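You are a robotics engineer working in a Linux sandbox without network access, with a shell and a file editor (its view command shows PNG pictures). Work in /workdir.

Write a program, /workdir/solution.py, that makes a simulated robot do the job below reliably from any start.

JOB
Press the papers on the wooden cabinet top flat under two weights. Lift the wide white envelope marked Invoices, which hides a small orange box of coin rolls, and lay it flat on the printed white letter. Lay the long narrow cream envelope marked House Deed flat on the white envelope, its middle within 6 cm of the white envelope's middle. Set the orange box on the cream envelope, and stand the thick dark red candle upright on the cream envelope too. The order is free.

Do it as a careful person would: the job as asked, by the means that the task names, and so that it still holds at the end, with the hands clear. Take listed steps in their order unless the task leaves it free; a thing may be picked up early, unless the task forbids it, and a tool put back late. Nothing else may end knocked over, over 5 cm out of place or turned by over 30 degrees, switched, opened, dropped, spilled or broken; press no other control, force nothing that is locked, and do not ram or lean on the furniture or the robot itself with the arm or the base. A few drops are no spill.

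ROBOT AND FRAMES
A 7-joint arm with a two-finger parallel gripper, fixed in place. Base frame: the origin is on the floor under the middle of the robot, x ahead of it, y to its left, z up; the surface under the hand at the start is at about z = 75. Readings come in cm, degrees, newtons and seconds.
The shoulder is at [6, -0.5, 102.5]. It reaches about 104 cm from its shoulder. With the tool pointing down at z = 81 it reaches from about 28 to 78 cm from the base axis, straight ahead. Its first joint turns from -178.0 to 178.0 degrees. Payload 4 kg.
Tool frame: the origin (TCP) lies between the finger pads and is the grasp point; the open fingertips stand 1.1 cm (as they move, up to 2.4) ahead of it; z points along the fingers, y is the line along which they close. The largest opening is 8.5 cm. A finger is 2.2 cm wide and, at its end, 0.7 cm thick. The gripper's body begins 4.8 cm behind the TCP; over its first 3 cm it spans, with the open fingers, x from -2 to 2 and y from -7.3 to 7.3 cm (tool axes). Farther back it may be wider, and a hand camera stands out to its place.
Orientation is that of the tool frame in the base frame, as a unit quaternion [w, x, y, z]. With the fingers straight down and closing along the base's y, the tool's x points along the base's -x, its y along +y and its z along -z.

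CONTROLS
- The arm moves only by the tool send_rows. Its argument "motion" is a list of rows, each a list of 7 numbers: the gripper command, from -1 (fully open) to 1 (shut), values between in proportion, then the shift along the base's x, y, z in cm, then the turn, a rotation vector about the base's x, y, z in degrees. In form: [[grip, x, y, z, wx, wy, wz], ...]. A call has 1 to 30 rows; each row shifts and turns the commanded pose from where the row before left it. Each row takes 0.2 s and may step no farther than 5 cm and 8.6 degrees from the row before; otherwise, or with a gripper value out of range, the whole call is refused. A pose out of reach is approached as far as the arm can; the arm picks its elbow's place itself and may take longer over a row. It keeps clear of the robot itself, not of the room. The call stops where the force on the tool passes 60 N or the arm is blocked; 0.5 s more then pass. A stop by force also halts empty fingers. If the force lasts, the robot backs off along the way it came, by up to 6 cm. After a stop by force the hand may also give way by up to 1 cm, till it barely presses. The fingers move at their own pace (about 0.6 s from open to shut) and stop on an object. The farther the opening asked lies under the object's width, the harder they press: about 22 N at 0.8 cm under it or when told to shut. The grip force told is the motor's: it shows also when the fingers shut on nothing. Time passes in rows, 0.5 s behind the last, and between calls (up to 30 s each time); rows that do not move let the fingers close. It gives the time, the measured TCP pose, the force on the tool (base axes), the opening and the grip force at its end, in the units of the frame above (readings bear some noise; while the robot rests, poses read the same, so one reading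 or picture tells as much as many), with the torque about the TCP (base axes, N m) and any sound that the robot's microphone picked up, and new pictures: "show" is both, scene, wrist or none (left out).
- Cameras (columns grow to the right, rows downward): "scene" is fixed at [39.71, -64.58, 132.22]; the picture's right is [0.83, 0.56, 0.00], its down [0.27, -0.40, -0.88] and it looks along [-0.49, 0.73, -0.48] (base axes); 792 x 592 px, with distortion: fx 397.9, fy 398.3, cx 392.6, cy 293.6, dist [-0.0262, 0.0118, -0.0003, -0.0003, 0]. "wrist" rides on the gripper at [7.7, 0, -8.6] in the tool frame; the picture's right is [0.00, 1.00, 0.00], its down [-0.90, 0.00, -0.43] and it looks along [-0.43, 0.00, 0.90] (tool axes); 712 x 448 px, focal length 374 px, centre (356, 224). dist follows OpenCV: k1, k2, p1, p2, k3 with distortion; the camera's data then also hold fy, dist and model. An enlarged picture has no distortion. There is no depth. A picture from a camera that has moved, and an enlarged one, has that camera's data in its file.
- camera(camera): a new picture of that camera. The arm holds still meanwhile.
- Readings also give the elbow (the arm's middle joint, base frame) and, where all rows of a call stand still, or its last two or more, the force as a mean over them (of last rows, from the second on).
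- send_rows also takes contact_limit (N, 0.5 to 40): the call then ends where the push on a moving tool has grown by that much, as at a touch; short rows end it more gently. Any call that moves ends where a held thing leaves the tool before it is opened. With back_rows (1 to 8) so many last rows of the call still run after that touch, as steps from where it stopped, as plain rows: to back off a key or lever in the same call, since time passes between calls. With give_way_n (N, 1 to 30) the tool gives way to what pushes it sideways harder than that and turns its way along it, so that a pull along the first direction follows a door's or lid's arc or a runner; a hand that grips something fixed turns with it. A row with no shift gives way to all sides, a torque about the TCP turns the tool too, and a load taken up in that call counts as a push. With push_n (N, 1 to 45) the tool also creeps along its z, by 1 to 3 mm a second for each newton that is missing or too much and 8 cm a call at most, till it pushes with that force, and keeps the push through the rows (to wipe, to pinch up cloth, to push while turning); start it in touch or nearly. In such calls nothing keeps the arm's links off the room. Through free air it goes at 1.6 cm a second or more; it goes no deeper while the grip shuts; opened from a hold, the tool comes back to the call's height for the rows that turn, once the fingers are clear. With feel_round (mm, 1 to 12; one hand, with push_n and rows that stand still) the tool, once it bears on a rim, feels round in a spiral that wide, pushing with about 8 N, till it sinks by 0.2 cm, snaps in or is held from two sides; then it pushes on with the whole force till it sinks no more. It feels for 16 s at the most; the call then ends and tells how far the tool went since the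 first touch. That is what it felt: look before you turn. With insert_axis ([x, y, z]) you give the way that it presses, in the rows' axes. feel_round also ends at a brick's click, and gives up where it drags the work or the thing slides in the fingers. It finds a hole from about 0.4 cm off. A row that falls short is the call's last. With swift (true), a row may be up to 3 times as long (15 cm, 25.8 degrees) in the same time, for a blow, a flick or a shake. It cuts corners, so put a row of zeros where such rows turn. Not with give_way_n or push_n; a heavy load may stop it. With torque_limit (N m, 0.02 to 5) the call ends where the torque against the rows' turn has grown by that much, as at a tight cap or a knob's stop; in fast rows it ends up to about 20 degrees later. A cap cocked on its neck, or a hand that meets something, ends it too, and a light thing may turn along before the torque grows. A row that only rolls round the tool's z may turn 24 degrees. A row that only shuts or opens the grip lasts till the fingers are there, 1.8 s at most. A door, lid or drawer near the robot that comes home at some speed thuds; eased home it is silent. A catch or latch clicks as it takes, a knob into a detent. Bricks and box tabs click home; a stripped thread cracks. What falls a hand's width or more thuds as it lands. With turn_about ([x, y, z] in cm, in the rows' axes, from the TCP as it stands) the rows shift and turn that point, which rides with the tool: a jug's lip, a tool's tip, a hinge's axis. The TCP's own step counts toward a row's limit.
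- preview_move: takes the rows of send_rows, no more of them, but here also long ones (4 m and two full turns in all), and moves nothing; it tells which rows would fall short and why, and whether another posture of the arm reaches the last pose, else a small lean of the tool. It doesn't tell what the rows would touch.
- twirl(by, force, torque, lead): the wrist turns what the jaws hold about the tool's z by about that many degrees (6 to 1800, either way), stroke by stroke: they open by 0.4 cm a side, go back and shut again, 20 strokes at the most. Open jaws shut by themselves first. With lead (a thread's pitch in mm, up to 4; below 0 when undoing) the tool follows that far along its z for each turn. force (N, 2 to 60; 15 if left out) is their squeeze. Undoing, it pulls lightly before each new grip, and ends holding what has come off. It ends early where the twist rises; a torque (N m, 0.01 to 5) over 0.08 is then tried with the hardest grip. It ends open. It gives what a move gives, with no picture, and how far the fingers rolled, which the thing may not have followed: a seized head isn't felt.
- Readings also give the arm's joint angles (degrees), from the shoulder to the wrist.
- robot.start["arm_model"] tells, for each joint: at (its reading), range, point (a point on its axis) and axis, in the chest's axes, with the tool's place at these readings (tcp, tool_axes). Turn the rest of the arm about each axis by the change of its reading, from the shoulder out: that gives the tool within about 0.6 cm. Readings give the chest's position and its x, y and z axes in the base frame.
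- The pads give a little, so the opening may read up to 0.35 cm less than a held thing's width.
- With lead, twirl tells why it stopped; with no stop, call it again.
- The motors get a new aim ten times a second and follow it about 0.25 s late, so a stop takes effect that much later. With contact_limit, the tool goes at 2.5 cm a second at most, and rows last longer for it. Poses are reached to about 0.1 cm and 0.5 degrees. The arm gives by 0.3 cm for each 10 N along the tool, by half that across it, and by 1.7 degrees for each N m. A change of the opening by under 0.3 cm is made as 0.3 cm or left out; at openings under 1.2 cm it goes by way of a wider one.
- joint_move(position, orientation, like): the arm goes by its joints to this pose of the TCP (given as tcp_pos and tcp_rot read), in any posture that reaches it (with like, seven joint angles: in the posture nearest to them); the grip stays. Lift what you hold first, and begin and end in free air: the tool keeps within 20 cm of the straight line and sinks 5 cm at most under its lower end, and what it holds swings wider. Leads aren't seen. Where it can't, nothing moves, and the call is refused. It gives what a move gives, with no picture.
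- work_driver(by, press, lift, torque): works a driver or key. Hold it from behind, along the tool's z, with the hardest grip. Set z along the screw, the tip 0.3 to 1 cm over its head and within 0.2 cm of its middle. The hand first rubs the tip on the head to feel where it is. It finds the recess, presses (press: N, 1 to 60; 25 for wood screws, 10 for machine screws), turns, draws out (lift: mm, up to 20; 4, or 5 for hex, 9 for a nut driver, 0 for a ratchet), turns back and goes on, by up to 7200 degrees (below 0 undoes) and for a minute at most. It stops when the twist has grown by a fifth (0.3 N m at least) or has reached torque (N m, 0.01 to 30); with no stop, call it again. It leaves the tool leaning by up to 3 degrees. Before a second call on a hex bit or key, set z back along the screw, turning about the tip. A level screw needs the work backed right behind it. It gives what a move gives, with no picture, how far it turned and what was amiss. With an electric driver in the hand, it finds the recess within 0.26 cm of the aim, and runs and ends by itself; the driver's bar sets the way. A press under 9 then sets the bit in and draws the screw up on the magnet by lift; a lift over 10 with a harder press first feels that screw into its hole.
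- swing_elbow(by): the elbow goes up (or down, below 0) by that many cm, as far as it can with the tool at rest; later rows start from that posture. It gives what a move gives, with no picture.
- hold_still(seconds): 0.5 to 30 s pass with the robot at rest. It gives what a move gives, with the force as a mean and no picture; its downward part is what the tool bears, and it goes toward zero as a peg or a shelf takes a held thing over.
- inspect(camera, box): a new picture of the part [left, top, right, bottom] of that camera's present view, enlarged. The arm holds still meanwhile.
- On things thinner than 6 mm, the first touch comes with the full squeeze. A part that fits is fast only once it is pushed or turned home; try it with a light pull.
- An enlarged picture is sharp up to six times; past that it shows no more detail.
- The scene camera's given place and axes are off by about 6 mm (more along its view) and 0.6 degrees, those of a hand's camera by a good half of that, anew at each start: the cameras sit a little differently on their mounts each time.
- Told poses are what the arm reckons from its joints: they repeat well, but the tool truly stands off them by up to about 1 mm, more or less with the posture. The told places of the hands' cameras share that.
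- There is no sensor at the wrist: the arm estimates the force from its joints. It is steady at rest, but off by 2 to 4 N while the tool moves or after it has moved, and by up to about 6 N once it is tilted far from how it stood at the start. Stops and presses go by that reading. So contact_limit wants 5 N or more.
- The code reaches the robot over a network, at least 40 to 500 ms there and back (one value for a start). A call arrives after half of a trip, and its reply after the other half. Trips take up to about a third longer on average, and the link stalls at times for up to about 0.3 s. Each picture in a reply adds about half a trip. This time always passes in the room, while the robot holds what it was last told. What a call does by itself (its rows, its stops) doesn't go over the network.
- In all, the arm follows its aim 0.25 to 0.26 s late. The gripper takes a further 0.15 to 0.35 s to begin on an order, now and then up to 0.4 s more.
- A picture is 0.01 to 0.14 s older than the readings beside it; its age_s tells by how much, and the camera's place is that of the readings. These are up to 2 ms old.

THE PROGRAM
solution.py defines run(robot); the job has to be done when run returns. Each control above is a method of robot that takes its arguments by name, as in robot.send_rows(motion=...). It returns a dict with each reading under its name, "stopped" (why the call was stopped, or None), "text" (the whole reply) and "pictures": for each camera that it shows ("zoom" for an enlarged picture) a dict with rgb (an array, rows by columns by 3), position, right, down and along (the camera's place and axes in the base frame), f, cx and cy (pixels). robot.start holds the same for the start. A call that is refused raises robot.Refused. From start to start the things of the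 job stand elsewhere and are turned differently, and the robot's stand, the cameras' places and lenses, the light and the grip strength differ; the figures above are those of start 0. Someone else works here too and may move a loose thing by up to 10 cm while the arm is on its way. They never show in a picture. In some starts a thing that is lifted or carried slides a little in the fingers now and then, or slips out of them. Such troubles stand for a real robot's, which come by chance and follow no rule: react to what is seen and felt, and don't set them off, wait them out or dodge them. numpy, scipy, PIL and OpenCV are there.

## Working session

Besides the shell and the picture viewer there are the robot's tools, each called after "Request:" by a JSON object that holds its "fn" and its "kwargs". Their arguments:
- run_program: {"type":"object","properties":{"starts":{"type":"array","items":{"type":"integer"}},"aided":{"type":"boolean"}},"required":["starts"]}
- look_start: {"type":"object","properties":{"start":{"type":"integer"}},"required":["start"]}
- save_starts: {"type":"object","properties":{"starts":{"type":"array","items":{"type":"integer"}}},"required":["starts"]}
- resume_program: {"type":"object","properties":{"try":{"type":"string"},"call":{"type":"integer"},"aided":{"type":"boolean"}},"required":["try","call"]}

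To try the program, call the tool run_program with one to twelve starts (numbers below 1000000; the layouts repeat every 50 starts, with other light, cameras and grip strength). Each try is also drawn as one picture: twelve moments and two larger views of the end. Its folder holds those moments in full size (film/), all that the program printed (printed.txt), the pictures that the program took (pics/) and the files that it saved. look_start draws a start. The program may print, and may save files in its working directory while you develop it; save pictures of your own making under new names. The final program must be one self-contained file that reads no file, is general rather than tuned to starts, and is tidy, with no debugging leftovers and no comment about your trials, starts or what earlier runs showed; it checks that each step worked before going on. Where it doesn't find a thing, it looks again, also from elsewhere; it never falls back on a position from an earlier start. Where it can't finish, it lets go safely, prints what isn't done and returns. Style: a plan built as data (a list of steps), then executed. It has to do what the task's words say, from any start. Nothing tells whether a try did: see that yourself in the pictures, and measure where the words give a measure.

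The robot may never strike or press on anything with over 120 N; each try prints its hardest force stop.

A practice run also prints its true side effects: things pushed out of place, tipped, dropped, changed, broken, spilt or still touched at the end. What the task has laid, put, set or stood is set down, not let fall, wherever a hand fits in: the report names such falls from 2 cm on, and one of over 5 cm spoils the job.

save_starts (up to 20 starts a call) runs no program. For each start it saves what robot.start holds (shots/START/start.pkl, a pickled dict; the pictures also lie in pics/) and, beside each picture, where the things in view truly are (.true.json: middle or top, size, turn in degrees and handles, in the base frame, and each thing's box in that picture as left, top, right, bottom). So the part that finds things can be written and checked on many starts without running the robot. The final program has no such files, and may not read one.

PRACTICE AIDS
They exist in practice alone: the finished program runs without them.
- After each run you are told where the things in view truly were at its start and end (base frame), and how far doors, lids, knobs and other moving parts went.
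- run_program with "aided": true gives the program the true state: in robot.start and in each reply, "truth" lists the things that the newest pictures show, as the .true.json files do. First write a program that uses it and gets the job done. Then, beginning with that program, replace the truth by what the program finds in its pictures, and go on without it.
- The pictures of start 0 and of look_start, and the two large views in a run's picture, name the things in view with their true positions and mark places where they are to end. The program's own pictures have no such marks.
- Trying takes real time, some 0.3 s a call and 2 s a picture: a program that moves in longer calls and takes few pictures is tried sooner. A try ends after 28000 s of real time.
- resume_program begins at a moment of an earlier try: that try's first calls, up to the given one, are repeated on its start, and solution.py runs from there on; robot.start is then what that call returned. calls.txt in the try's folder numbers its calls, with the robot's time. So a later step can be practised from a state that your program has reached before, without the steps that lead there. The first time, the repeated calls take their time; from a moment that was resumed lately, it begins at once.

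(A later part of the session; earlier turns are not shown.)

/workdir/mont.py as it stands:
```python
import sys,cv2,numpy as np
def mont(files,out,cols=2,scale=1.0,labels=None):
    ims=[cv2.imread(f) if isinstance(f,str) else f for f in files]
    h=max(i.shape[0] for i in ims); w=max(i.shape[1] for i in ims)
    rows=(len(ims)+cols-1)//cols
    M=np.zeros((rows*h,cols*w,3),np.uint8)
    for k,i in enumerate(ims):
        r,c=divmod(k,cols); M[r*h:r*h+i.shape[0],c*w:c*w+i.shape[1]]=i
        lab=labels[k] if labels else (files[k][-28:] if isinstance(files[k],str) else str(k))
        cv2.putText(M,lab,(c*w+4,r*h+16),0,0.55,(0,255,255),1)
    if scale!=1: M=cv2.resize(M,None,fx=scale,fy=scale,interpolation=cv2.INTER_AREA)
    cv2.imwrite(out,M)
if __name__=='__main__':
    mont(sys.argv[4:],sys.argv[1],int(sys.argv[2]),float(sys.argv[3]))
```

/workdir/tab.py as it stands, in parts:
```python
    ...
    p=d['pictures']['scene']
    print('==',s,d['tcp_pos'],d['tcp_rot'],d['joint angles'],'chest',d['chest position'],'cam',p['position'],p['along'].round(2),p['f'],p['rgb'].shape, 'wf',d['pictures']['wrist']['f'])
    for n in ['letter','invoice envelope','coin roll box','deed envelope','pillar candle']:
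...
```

View /workdir/v/a.png

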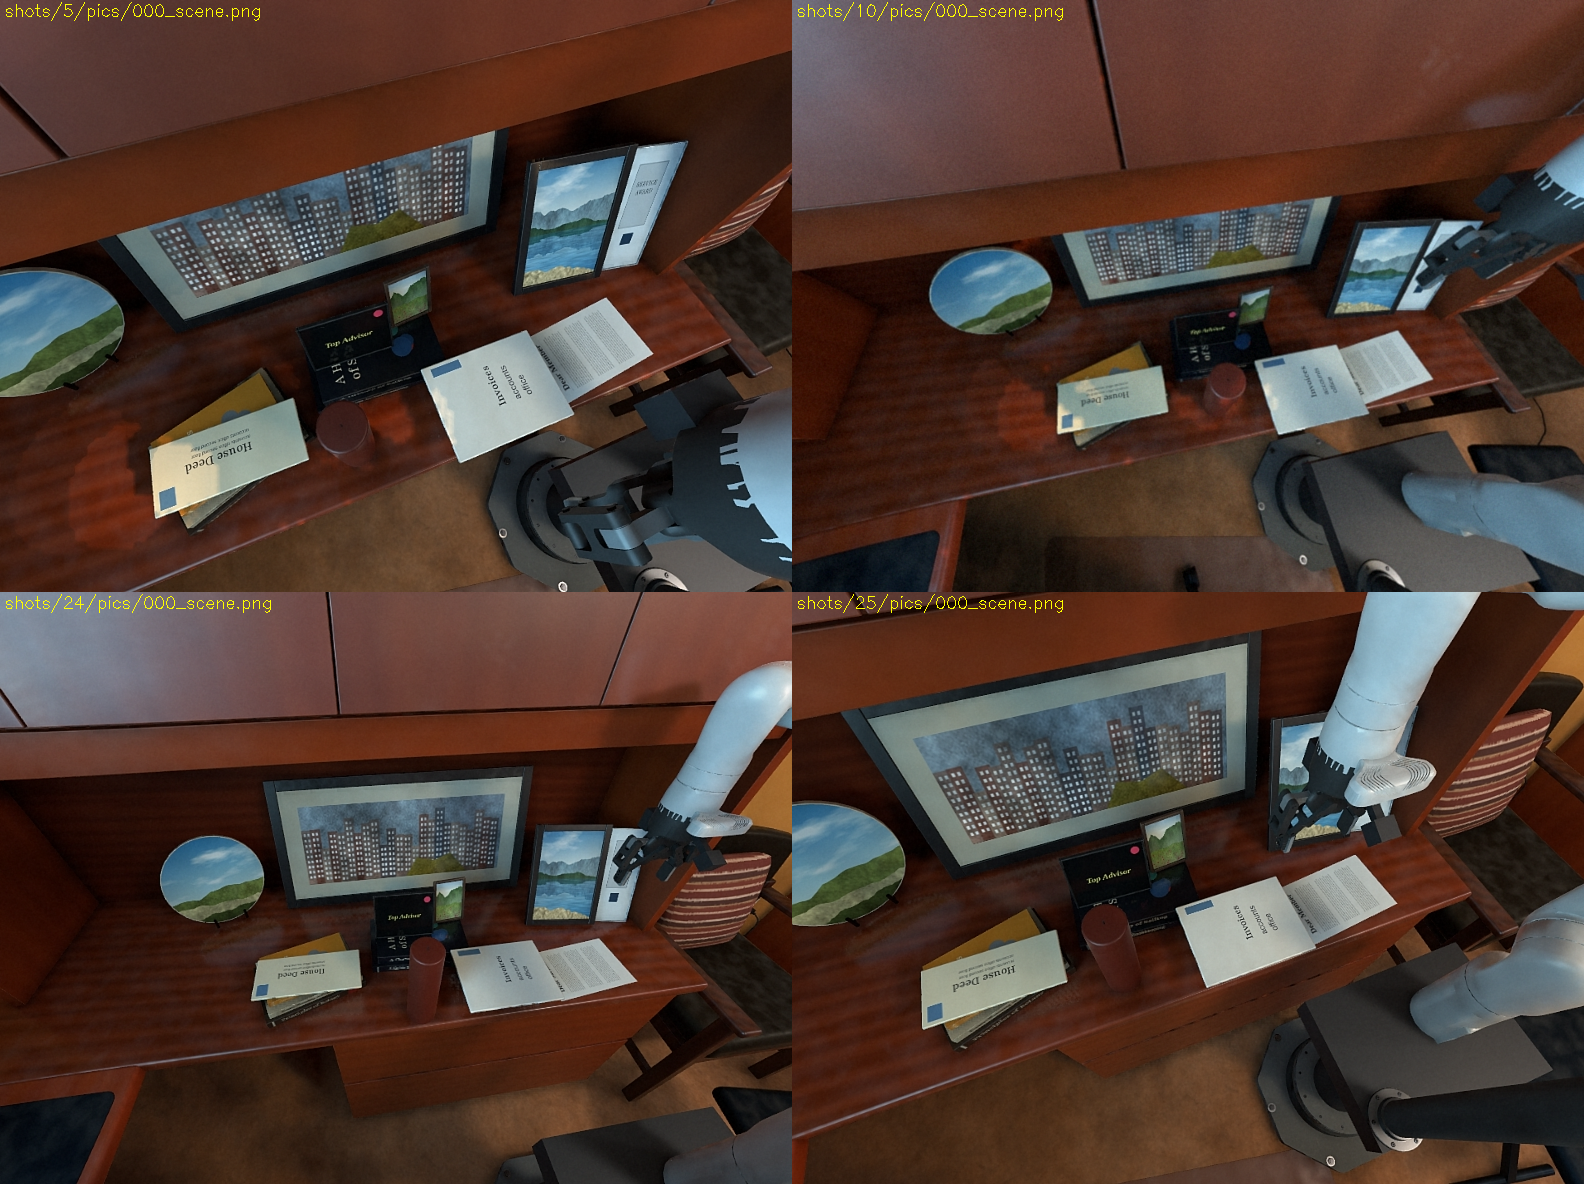

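View /workdir/v/b.png

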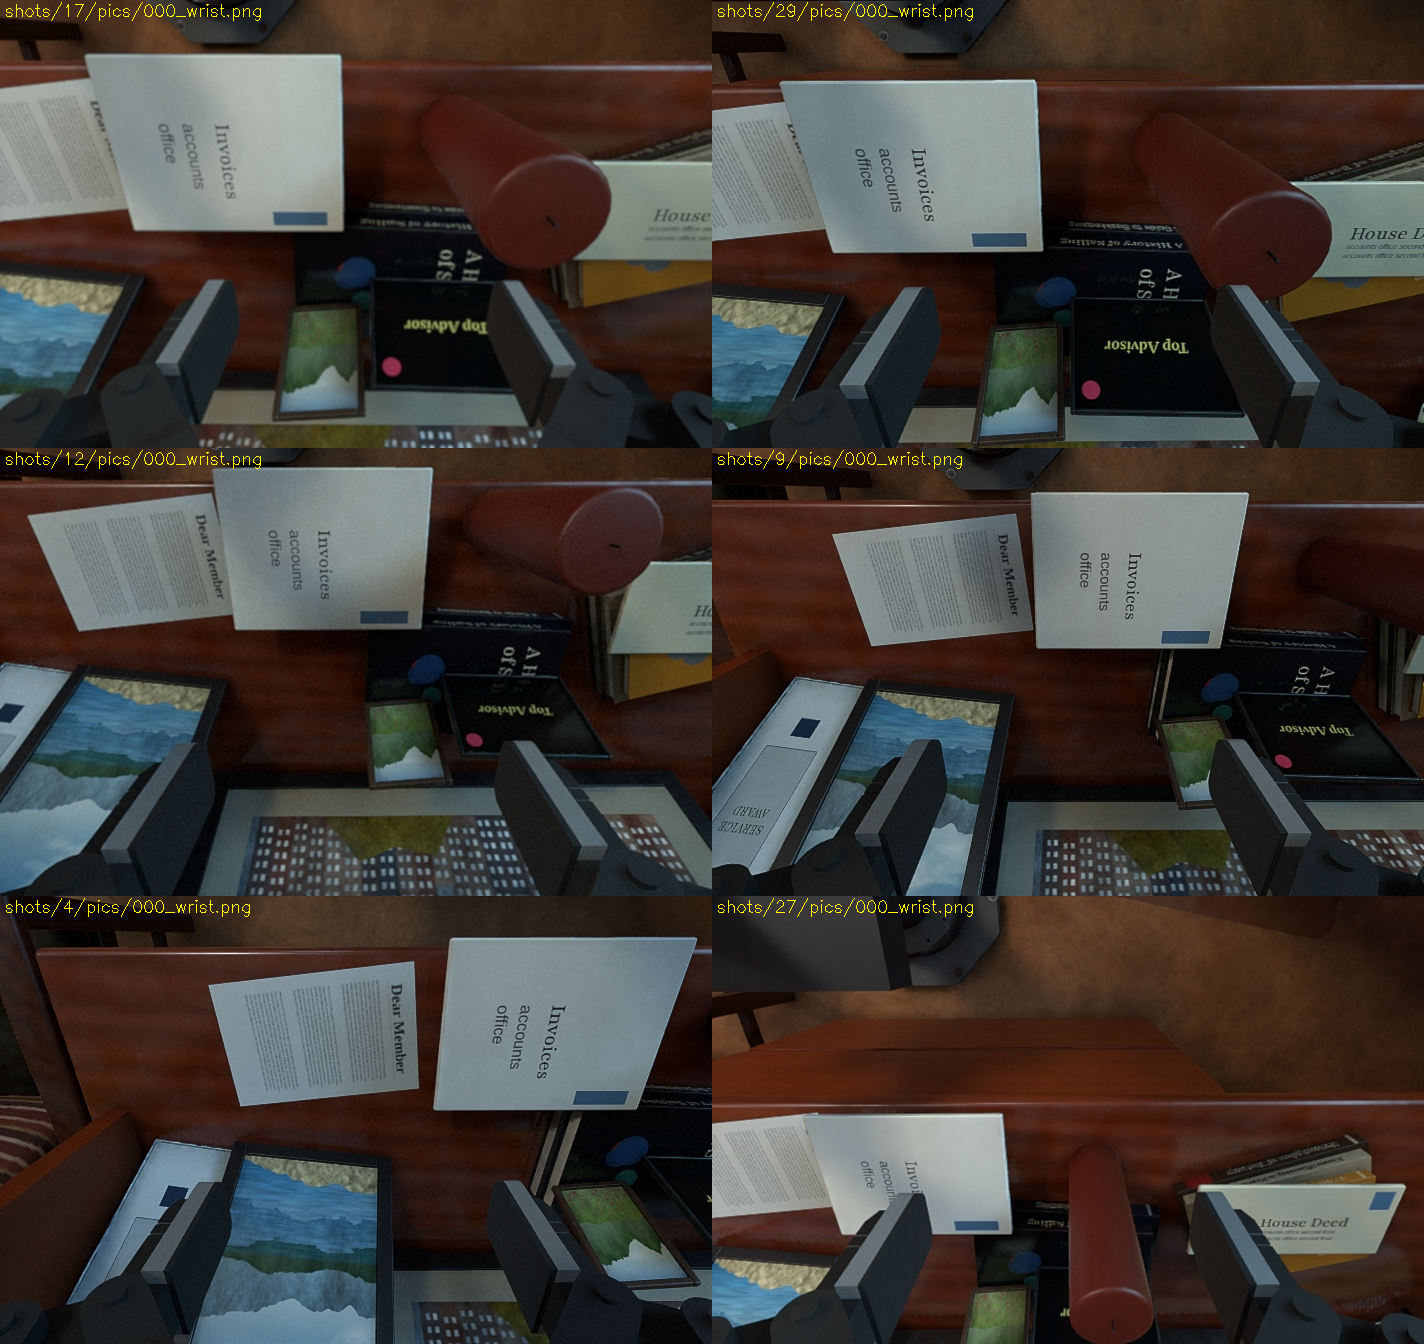

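```bash
cd /workdir; python3 mont.py v/a.png 3 0.8 shots/{2,3,4,7,8,11,14,21,28}/pics/000_scene.png; python3 - <<'E'
import json,glob
seen={}
for s in range(30):
    T={}
    for c in ('scene','wrist'):
        for t in json.load(open(f'shots/{s}/pics/000_{c}.true.json'))['things']: T[t['name']+str(t.get('size'))]=t
    L=[t for t in T.values() if t['name']=='letter'][0]['centre']
    for k,t in T.items():
        if k not in seen and t['name']!='pillar candle':
            seen[k]=1; t=dict(t); t['centre']=[round(t['centre'][0]-L[0]+33.5,1),round(t['centre'][1]-L[1]+5,1),t['centre'][2]]; t.pop('box',0); print(t)
E
```

```text
{'name': 'invoice envelope', 'centre': [31.5, 28.0, 80.3], 'size': [16.5, 21.5, 0.7], 'yaw': 0.0, 'tilt': 0, 'foot_top_z': [80.0, 80.7]}
{'name': 'letter', 'centre': [33.5, 5.0, 75.0], 'corners': [[39.3, 16.5, 75.0], [25.4, 15.0, 75.0], [27.7, -6.5, 75.0], [41.6, -5.0, 75.0]], 'top_z': 75.0, 'own_corners': [[27.7, -6.5, 75.0], [41.6, -5.0, 75.0], [39.3, 16.5, 75.0], [25.4, 15.0, 75.0]], 'lies_open': 1.0}
{'name': 'deed envelope', 'centre': [37.5, 73.0, 80.9], 'size': [24.0, 10.5, 0.6], 'yaw': 90.0, 'tilt': 0, 'foot_top_z': [80.6, 81.2]}
{'name': 'coin roll box', 'centre': [31.5, 28.0, 77.5], 'size': [7.0, 10.0, 5.0], 'yaw': 90.0, 'tilt': 0, 'foot_top_z': [75.0, 80.0]}
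{'name': 'framed lake photo', 'centre': [54.5, 2.8, 88.3], 'size': [20.0, 14.6, 26.6], 'yaw': -97.0, 'tilt': 0, 'foot_top_z': [75.0, 101.6]}
{'name': 'hutch fourth door', 'centre': [42.8, 1.2, 151.0], 'handles': [[42.8, 16.9, 134.4]], 'moves': 'turns', 'axis': [0.0, 0.0, 1.0], 'pivot': [42.1, -18.1, 134.0], 'now': 0.0, 'shut_open': [0.0, 95.0]}
{'name': 'pale blue award panel', 'centre': [53.1, -12.4, 87.7], 'size': [10.0, 12.8, 25.3], 'yaw': -100.0, 'tilt': 0, 'foot_top_z': [75.0, 100.3]}
{'name': 'small framed photo', 'centre': [52.0, 36.7, 86.2], 'size': [8.5, 5.6, 12.3], 'yaw': -85.0, 'tilt': 0, 'foot_top_z': [80.0, 92.3]}
{'name': 'chair backrest', 'centre': [-30.8, 61.5, 91.7], 'moves': 'turns', 'axis': [0.16, 0.99, 0.0], 'pivot': [-34.2, 52.0, 47.2], 'now': -0.0, 'shut_open': [0.0, 25.0]}
{'name': 'black award plaque', 'centre': [48.5, 48.9, 86.2], 'size': [15.0, 5.6, 12.3], 'yaw': -92.0, 'tilt': 0, 'foot_top_z': [80.0, 92.3]}
{'name': 'book', 'centre': [47.2, 44.8, 78.7], 'size': [23.0, 15.0, 2.6], 'yaw': -93.0, 'tilt': 0, 'foot_top_z': [77.4, 80.0]}
{'name': 'hutch third door', 'centre': [42.8, 40.6, 151.0], 'handles': [[42.8, 24.9, 134.4]], 'moves': 'turns', 'axis': [0.0, 0.0, -1.0], 'pivot': [42.1, 59.9, 134.0], 'now': 0.0, 'shut_open': [0.0, 95.0]}
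{'name': 'book', 'centre': [46.9, 45.2, 76.2], 'size': [25.0, 16.0, 2.4], 'yaw': -93.0, 'tilt': 0, 'foot_top_z': [75.0, 77.4]}
{'name': 'framed city print', 'centre': [70.5, 45.0, 93.0], 'size': [72.0, 10.9, 36.1], 'yaw': -90.0, 'tilt': 0, 'foot_top_z': [75.0, 111.1]}
{'name': 'book', 'centre': [40.2, 73.6, 79.8], 'size': [20.0, 13.0, 1.6], 'yaw': -74.0, 'tilt': 0, 'foot_top_z': [79.0, 80.6]}
{'name': 'book', 'centre': [40.1, 73.5, 78.1], 'size': [22.0, 15.0, 1.8], 'yaw': -71.0, 'tilt': 0, 'foot_top_z': [77.2, 79.0]}
```

View /workdir/v/a.png

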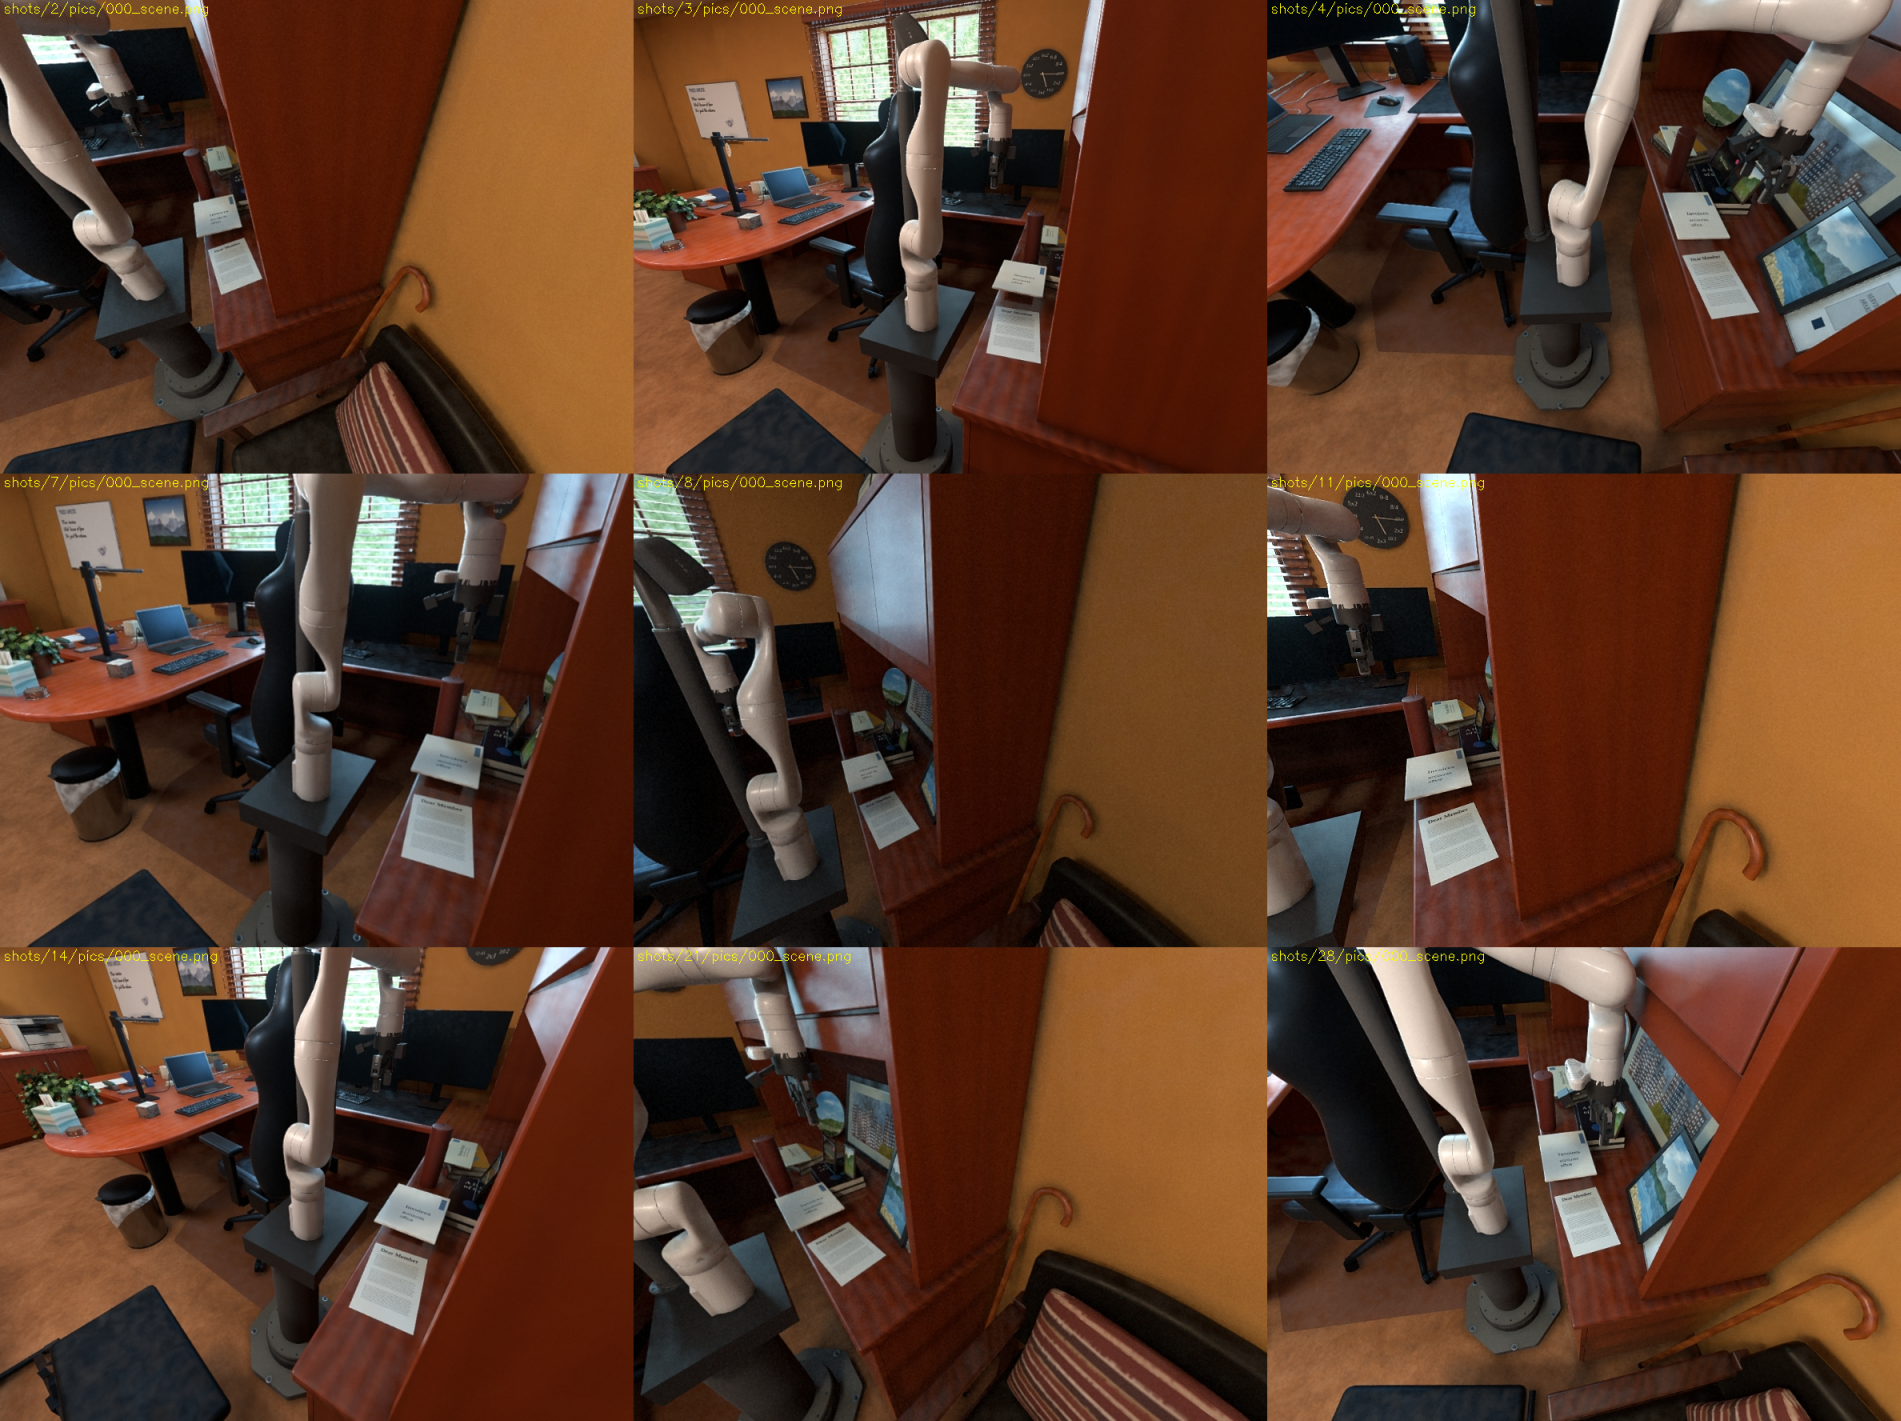

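```bash
cd /workdir; cat > geo.py <<'E'
import pickle,json,numpy as np,cv2
def start(s): return pickle.load(open(f'/workdir/shots/{s}/start.pkl','rb'))
def loadpic(path):
    p=json.load(open(path[:-4]+'.json')); p['rgb']=cv2.imread(path)[:,:,::-1].copy()
    for k in ('position','right','down','along'): p[k]=np.array(p[k],float)
    return p
def KD(p):
    return np.array([[p['f'],0,p['cx']],[0,p.get('fy',p['f']),p['cy']],[0,0,1.]]),np.array(p.get('dist',[0]*5),float)
def Rm(p): return np.array([p['right'],p['down'],p['along']],float)
def proj(p,X):
    X=np.atleast_2d(np.array(X,float)); c=(X-p['position'])@Rm(p).T
    K,D=KD(p); return cv2.projectPoints(c,np.zeros(3),np.zeros(3),K,D)[0].reshape(-1,2)
def ray(p,uv):
    K,D=KD(p); n=cv2.undistortPoints(np.array(uv,float).reshape(-1,1,2),K,D).reshape(-1,2)
    d=np.c_[n,np.ones(len(n))]@Rm(p); return d/np.linalg.norm(d,axis=1)[:,None]
def onz(p,uv,z):
    d=ray(p,uv); return p['position']+d*((z-p['position'][2])/d[:,2])[:,None]
def tri(obs):
    A=np.zeros((3,3));b=np.zeros(3)
    for o in obs:
        p,uv=o[:2]; off=np.array(o[2]) if len(o)>2 else 0
        d=ray(p,uv)[0];M=np.eye(3)-np.outer(d,d);A+=M;b+=M@(p['position']-off)
    return np.linalg.solve(A,b)
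def grid(im,box=None,sc=2,step=20,gamma=0.6):
    if box is None: box=(0,0,im.shape[1],im.shape[0])
    l,t,r,b=box; c=cv2.resize(im[t:b,l:r,::-1],None,fx=sc,fy=sc,interpolation=cv2.INTER_CUBIC)
    c=(255*(c/255.)**gamma).astype(np.uint8).copy()
    for x in range((l//step+1)*step,r,step):
        X=int((x-l+.5)*sc); cv2.line(c,(X,0),(X,8),(0,255,255),1); cv2.putText(c,str(x),(X-10,20),0,.35,(0,255,255),1)
        for y in range((t//step+1)*step,b,step): cv2.circle(c,(X,int((y-t+.5)*sc)),1,(0,255,0),-1)
    for y in range((t//step+1)*step,b,step):
        Y=int((y-t+.5)*sc); cv2.putText(c,str(y),(0,Y+4),0,.35,(0,255,255),1)
    return c
E
python3 - <<'E'
from geo import *
from mont import mont
ims=[grid(start(s)['pictures']['scene']['rgb'],b,1.6,40) for s,b in [(1,(0,0,400,592)),(3,(200,0,600,592)),(4,(180,0,580,592))]]
mont(ims,'v/a.png',3,1,['1','3','4'])
E
```

```text
(no output)
```

View /workdir/v/a.png

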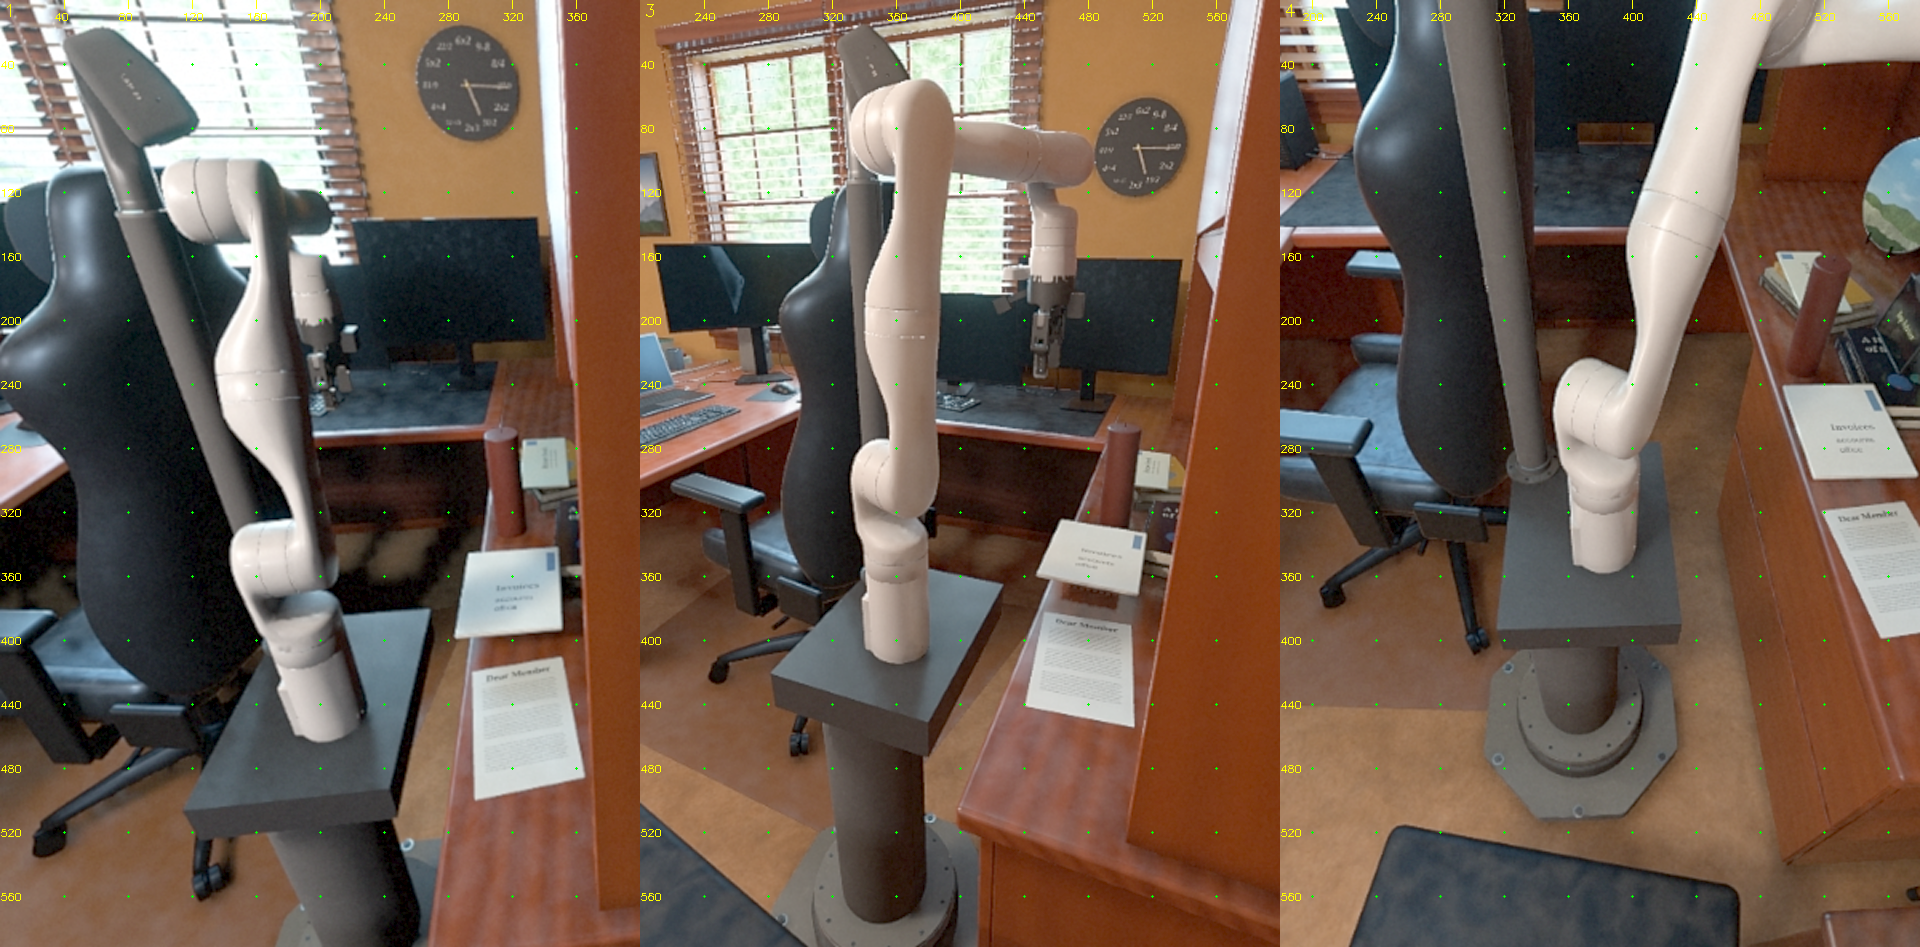

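```bash
cd /workdir; python3 - <<'E'
from geo import *
np.set_printoptions(precision=1,suppress=True)
S={s:start(s)['pictures']['scene'] for s in (1,3,4)}
def px(s,X,Y):
    l={1:0,3:200,4:180}[s]; x0={1:0,3:640,4:1280}[s]; return ((X-x0)/1.6+l,Y/1.6)
print('plate')
for s,pts in {1:[(185,811),(394,790),(432,609)],3:[(773,675),(928,722),(1003,585)],4:[(1497,629),(1679,625),(1660,444),(1533,466)]}.items():
    print(s,onz(S[s],[px(s,*p) for p in pts],74))
print('mast ring',tri([(S[1],px(1,142,212)),(S[3],px(3,866,180))]))
print('mast top',tri([(S[1],px(1,95,30)),(S[3],px(3,855,28))]))
print('head front',tri([(S[1],px(1,195,122)),(S[3],px(3,912,95))]))
print('cab corner',onz(S[3],[px(3,958,805),px(3,1129,843)],75))
print('backrest left bulge',tri([(S[3],px(3,782,310),(0,0,0)),(S[4],px(4,1357,160),(15,-10,0))]))
print('armrest',tri([(S[3],px(3,762,497),(0,0,0)),(S[4],px(4,1370,423),(15,-10,0))]))
print('desk edge',onz(S[1],[px(1,300,432),px(1,485,428)],75))
E
python3 - <<'E'
from geo import *
from mont import mont
ims=[grid(start(s)['pictures'][c]['rgb'],None,1.2,40) for s,c in [(15,'scene'),(8,'wrist'),(15,'wrist'),(7,'scene')]]
mont(ims,'v/a.png',2,1,['15','8w','15w','7'])
E
```

```text
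plate
1 [[-10.5 -12.   74. ]
 [ 15.2 -11.8  74. ]
 [ 14.3  23.5  74. ]]
3 [[ -8.  -12.9  74. ]
 [ 16.4 -12.6  74. ]
 [ 16.4  22.1  74. ]]
4 [[-10.2 -12.   74. ]
 [ 14.8 -12.5  74. ]
 [ 15.3  22.2  74. ]
 [ -6.9  18.   74. ]]
mast ring [ -6.7  17.6 141.2]
mast top [ -3.5  12.8 158. ]
head front [  3.5  13.3 150.3]
cab corner [[ 24.6 -23.   75. ]
 [ 42.6 -20.7  75. ]]
backrest left bulge [-40.1  40.3 119.1]
armrest [-53.8  42.3  71.6]
desk edge [[-36.1 103.5  75. ]
 [ 16.8 100.3  75. ]]
```

View /workdir/v/a.png

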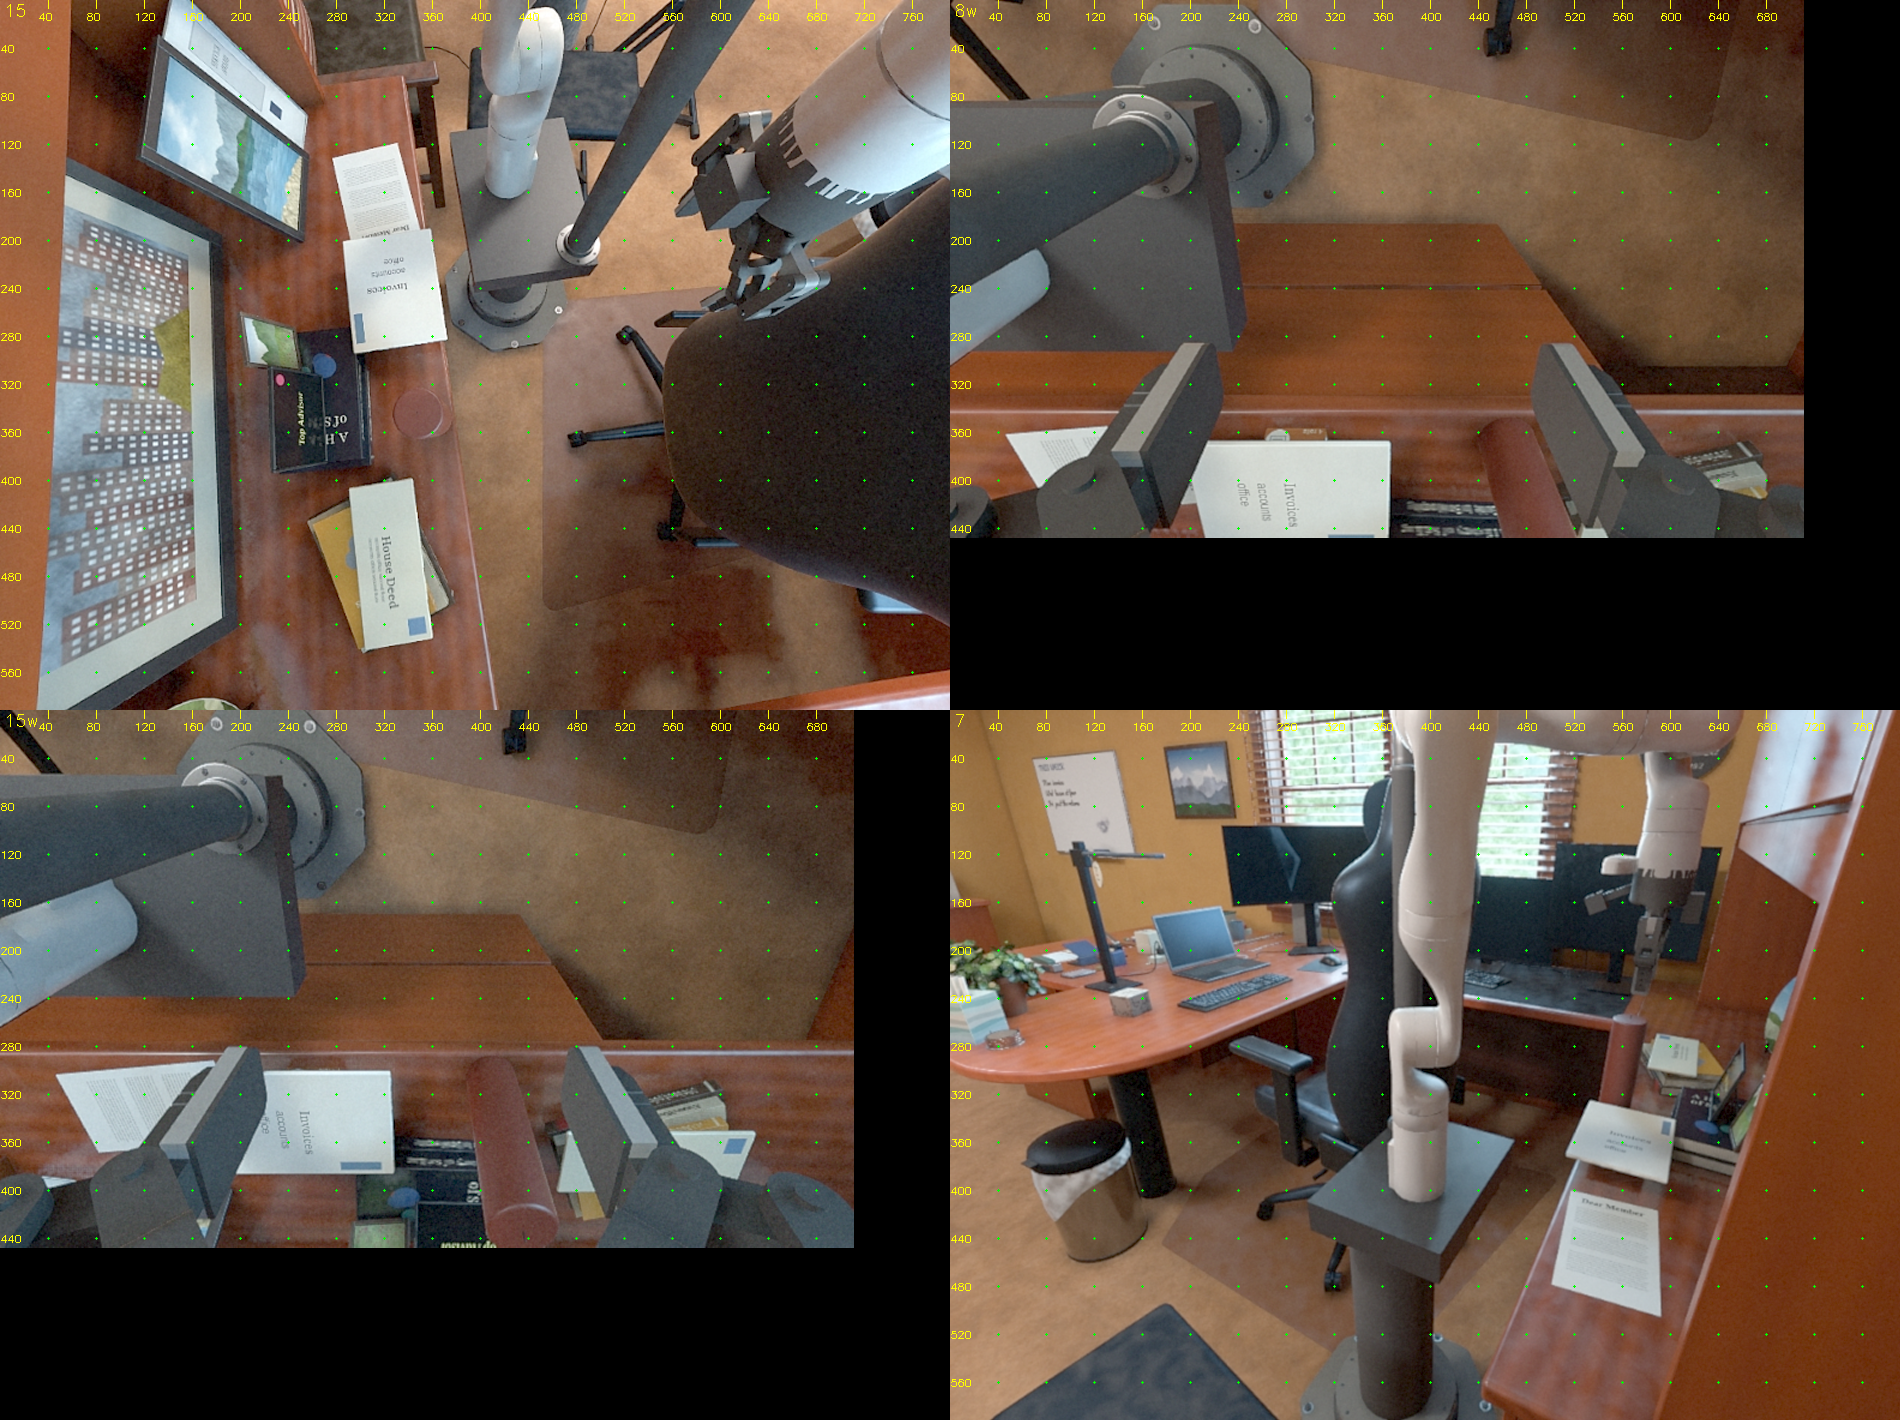

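```bash
cd /workdir; python3 - <<'E'
from geo import *
from scipy.spatial.transform import Rotation as Ro
np.set_printoptions(precision=3,suppress=True)
for s in (0,4,21):
    d=start(s);m=d['arm_model']
    ax=np.array(m['axis']);pt=np.array(m['point']);tcp=np.array(m['tcp']);T=np.array(m['tool_axes']).T
    for i in range(7):
        R=Ro.from_rotvec(-np.radians(m['at'][i])*ax[i]/np.linalg.norm(ax[i])).as_matrix()
        for j in range(i+1,7): pt[j]=pt[i]+R@(pt[j]-pt[i]); ax[j]=R@ax[j]
        tcp=pt[i]+R@(tcp-pt[i]);T=R@T
    print(np.c_[pt,ax],tcp,T,m['range'],sep='\n')
E
cat > solution.py <<'E'
import numpy as np
def run(robot):
    print(robot.start['text'])
    print([k for k in dir(robot) if not k.startswith('_')])
    print(robot.start.keys())
    for t in robot.start.get('truth',[]): print(t)
    r=robot.send_rows(motion=[[-1,-3,0,0,0,0,0]]*2,show='none'); print(r['text']); print(r.keys())
    for g in (-1,0,0.8):
        r=robot.send_rows(motion=[[g,0,0,0,0,0,0]]*3,show='wrist'); print(r['text'])
    r=robot.send_rows(motion=[[-1,0,0,0,0,0,-8]]*7,show='scene'); print(r['text'])
    r=robot.preview_move(motion=[[-1,0,0,-35,0,0,0]]); print(r)
    import sys
    sys.path.insert(0,'/workdir')
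    try:
        import geo
        for g in (-1,-0.3,0.3,0.85):
            r=robot.send_rows(motion=[[g,0,0,0,0,0,0]]*3,show='none'); print(r['text'])
            uv=geo.proj(robot.start['pictures']['scene'],np.array(r['tcp_pos'])+[0,0,9])[0]
            r=robot.inspect(camera='scene',box=[int(uv[0]-90),int(uv[1]-90),int(uv[0]+90),int(uv[1]+90)]); print(r['text'], {k:v for k,v in r['pictures']['zoom'].items() if k!='rgb'})
    except Exception as e: print('ERR',repr(e))
E
```

```text
[[  6.      0.    -12.84    0.      0.      1.   ]
 [  5.999  -0.541  -0.      0.      1.      0.   ]
 [  5.998  -1.172  21.034  -0.     -0.     -1.   ]
 [  5.996  -0.54   42.074   0.      1.      0.   ]
 [  5.992   0.099  62.925  -0.      0.     -1.   ]
 [  6.003   0.113  73.519   0.      1.     -0.   ]
 [  6.006   0.137  90.259  -0.     -0.     -1.   ]]
[  6.009   0.146 104.469]
[[-1. -0.  0.]
 [ 0. -1.  0.]
 [ 0.  0.  1.]]
[[-175.0, 175.0], [-126.0, 126.0], [-175.0, 175.0], [2.0, 145.0], [-175.0, 175.0], [-117.0, 117.0], [-175.0, 175.0]]
[[  6.      0.    -12.84    0.      0.      1.   ]
 [  6.001  -0.536   0.      0.      1.      0.   ]
 [  5.996  -1.176  21.036  -0.      0.     -1.   ]
 [  5.993  -0.535  42.069   0.      1.      0.   ]
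 [  5.987   0.098  62.916   0.      0.     -1.   ]
 [  5.99    0.12   73.512   0.      1.      0.   ]
 [  5.991   0.137  90.252  -0.      0.     -1.   ]]
[  5.994   0.134 104.462]
[[-1. -0.  0.]
 [ 0. -1. -0.]
 [ 0. -0.  1.]]
[[-175.0, 175.0], [-126.0, 126.0], [-175.0, 175.0], [2.0, 145.0], [-175.0, 175.0], [-117.0, 117.0], [-175.0, 175.0]]
[[  6.      0.    -12.84    0.      0.      1.   ]
 [  5.999  -0.538   0.     -0.      1.      0.   ]
 [  6.001  -1.175  21.035   0.      0.     -1.   ]
 [  6.003  -0.536  42.079  -0.      1.      0.   ]
 [  6.01    0.103  62.919  -0.      0.     -1.   ]
 [  6.007   0.114  73.513  -0.      1.     -0.   ]
 [  6.009   0.131  90.263  -0.      0.     -1.   ]]
[  6.006   0.128 104.463]
[[-1.  0.  0.]
 [-0. -1. -0.]
 [ 0. -0.  1.]]
[[-175.0, 175.0], [-126.0, 126.0], [-175.0, 175.0], [2.0, 145.0], [-175.0, 175.0], [-117.0, 117.0], [-175.0, 175.0]]
```

Request:
{"fn": "run_program", "kwargs": {"starts": [0], "aided": true}}

```text
start 0: the program ran to its end; ended at 20 s after 14 calls; force stops 0; side effects: none; picture: runs/004_start0/film.png
truly, at the start (base frame, cm): invoice envelope middle [31.5, 28.0, 80.3], turned 0.0 degrees; letter middle [33.5, 5.0, 75.0], its own corners [[27.7, -6.5, 75.0], [41.6, -5.0, 75.0], [39.3, 16.5, 75.0], [25.4, 15.0, 75.0]], 100% lying open; deed envelope middle [37.5, 73.0, 80.9], turned 90.0 degrees; coin roll box middle [31.5, 28.0, 77.5], turned 90.0 degrees; pillar candle middle [30.4, 53.3, 86.2], turned -31.0 degrees; framed lake photo middle [54.5, 2.8, 88.3], turned -97.0 degrees; hutch fourth door middle [42.8, 1.2, 151.0], turned to 0.0 degrees (shut 0.0, open 95.0); pale blue award panel middle [53.1, -12.4, 87.7], turned -100.0 degrees; small framed photo middle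 [52.0, 36.7, 86.2], turned -85.0 degrees
truly, at the end (base frame, cm): invoice envelope middle [31.5, 28.0, 80.3], turned 0.0 degrees; letter middle [33.5, 5.0, 75.0], its own corners [[27.7, -6.5, 75.0], [41.6, -5.0, 75.0], [39.3, 16.5, 75.0], [25.4, 15.0, 75.0]], 100% lying open; deed envelope middle [37.5, 73.0, 80.9], turned 90.0 degrees; coin roll box middle [31.5, 28.0, 77.5], turned 90.0 degrees; pillar candle middle [30.4, 53.3, 86.2], turned -31.0 degrees; framed lake photo middle [54.5, 2.8, 88.3], turned -97.0 degrees; hutch fourth door middle [42.8, 1.2, 151.0], turned to 0.0 degrees (shut 0.0, open 95.0); pale blue award panel middle [53.1, -12.4, 87.7], turned -100.0 degrees
truly, parts that move: hutch fourth door turns from 0 (shut) to 95 (open) degrees: 0 at the start, 0 to 0 on the way, 0 at the end
.0, 0.0, 1.0]]
3.21 times; it has an f, cx and cy of its own {'position': array([ 39.71, -64.58, 132.22]), 'right': array([0.8313, 0.5559, 0.    ]), 'down': array([ 0.2668, -0.399 , -0.8773]), 'along': array([-0.4877,  0.7293, -0.48  ]), 'f': 1276.8, 'cx': -287.1, 'cy': 811.2, 'age_s': 0.025}
time_s: 14.5
tcp_pos: [30.31, 9.7, 115.36]
tcp_rot: [0.0, 0.468, 0.884, -0.002]
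contact_force: [0.6, 0.6, -1.2]
mean force: [0.54, 0.58, -1.17]
wrist_torque: [0.07, -0.18, 0.02]
opening: 5.53
finger_force: 0.0
joint angles: [0.2, -6.8, -17.9, 92.6, -1.9, 94.1, 106.1]
elbow: [0.79, -0.61, 144.19]
joints allow a turn about the tool's z of: [250.0, -70.0]
chest position: [-0.0, 0.01, 102.47]
chest axes: [[1.0, 0.0, 0.0], [0.0, 1.0, 0.0], [0.0, 0.0, 1.0]]
3.21 times; it has an f, cx and cy of its own {'position': array([ 39.71, -64.58, 132.22]), 'right': array([0.8313, 0.5559, 0.    ]), 'down': array([ 0.2668, -0.399 , -0.8773]), 'along': array([-0.4877,  0.7293, -0.48  ]), 'f': 1276.8, 'cx': -287.1, 'cy': 811.2, 'age_s': 0.028}
time_s: 17.1
tcp_pos: [30.32, 9.7, 115.36]
tcp_rot: [0.0, 0.468, 0.884, -0.002]
contact_force: [0.5, 0.6, -1.2]
mean force: [0.53, 0.57, -1.17]
wrist_torque: [0.07, -0.19, 0.03]
opening: 3.04
finger_force: 0.1
joint angles: [0.2, -6.8, -17.9, 92.6, -1.9, 94.1, 106.1]
elbow: [0.79, -0.61, 144.19]
joints allow a turn about the tool's z of: [250.0, -70.0]
chest position: [-0.0, 0.01, 102.47]
chest axes: [[1.0, 0.0, 0.0], [0.0, 1.0, 0.0], [0.0, 0.0, 1.0]]
3.21 times; it has an f, cx and cy of its own {'position': array([ 39.71, -64.58, 132.22]), 'right': array([0.8313, 0.5559, 0.    ]), 'down': array([ 0.2668, -0.399 , -0.8773]), 'along': array([-0.4877,  0.7293, -0.48  ]), 'f': 1276.8, 'cx': -287.1, 'cy': 811.2, 'age_s': 0.024}
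time_s: 19.6
tcp_pos: [30.32, 9.71, 115.36]
tcp_rot: [0.0, 0.468, 0.884, -0.002]
contact_force: [0.5, 0.5, -1.2]
mean force: [0.53, 0.58, -1.19]
wrist_torque: [0.08, -0.18, 0.02]
opening: 0.65
finger_force: 0.0
joint angles: [0.2, -6.8, -17.9, 92.6, -1.9, 94.1, 106.1]
elbow: [0.79, -0.61, 144.19]
joints allow a turn about the tool's z of: [250.0, -70.0]
chest position: [-0.0, 0.01, 102.47]
chest axes: [[1.0, 0.0, 0.0], [0.0, 1.0, 0.0], [0.0, 0.0, 1.0]]
3.21 times; it has an f, cx and cy of its own {'position': array([ 39.71, -64.58, 132.22]), 'right': array([0.8313, 0.5559, 0.    ]), 'down': array([ 0.2668, -0.399 , -0.8773]), 'along': array([-0.4877,  0.7293, -0.48  ]), 'f': 1276.8, 'cx': -287.1, 'cy': 811.2, 'age_s': 0.029}
```

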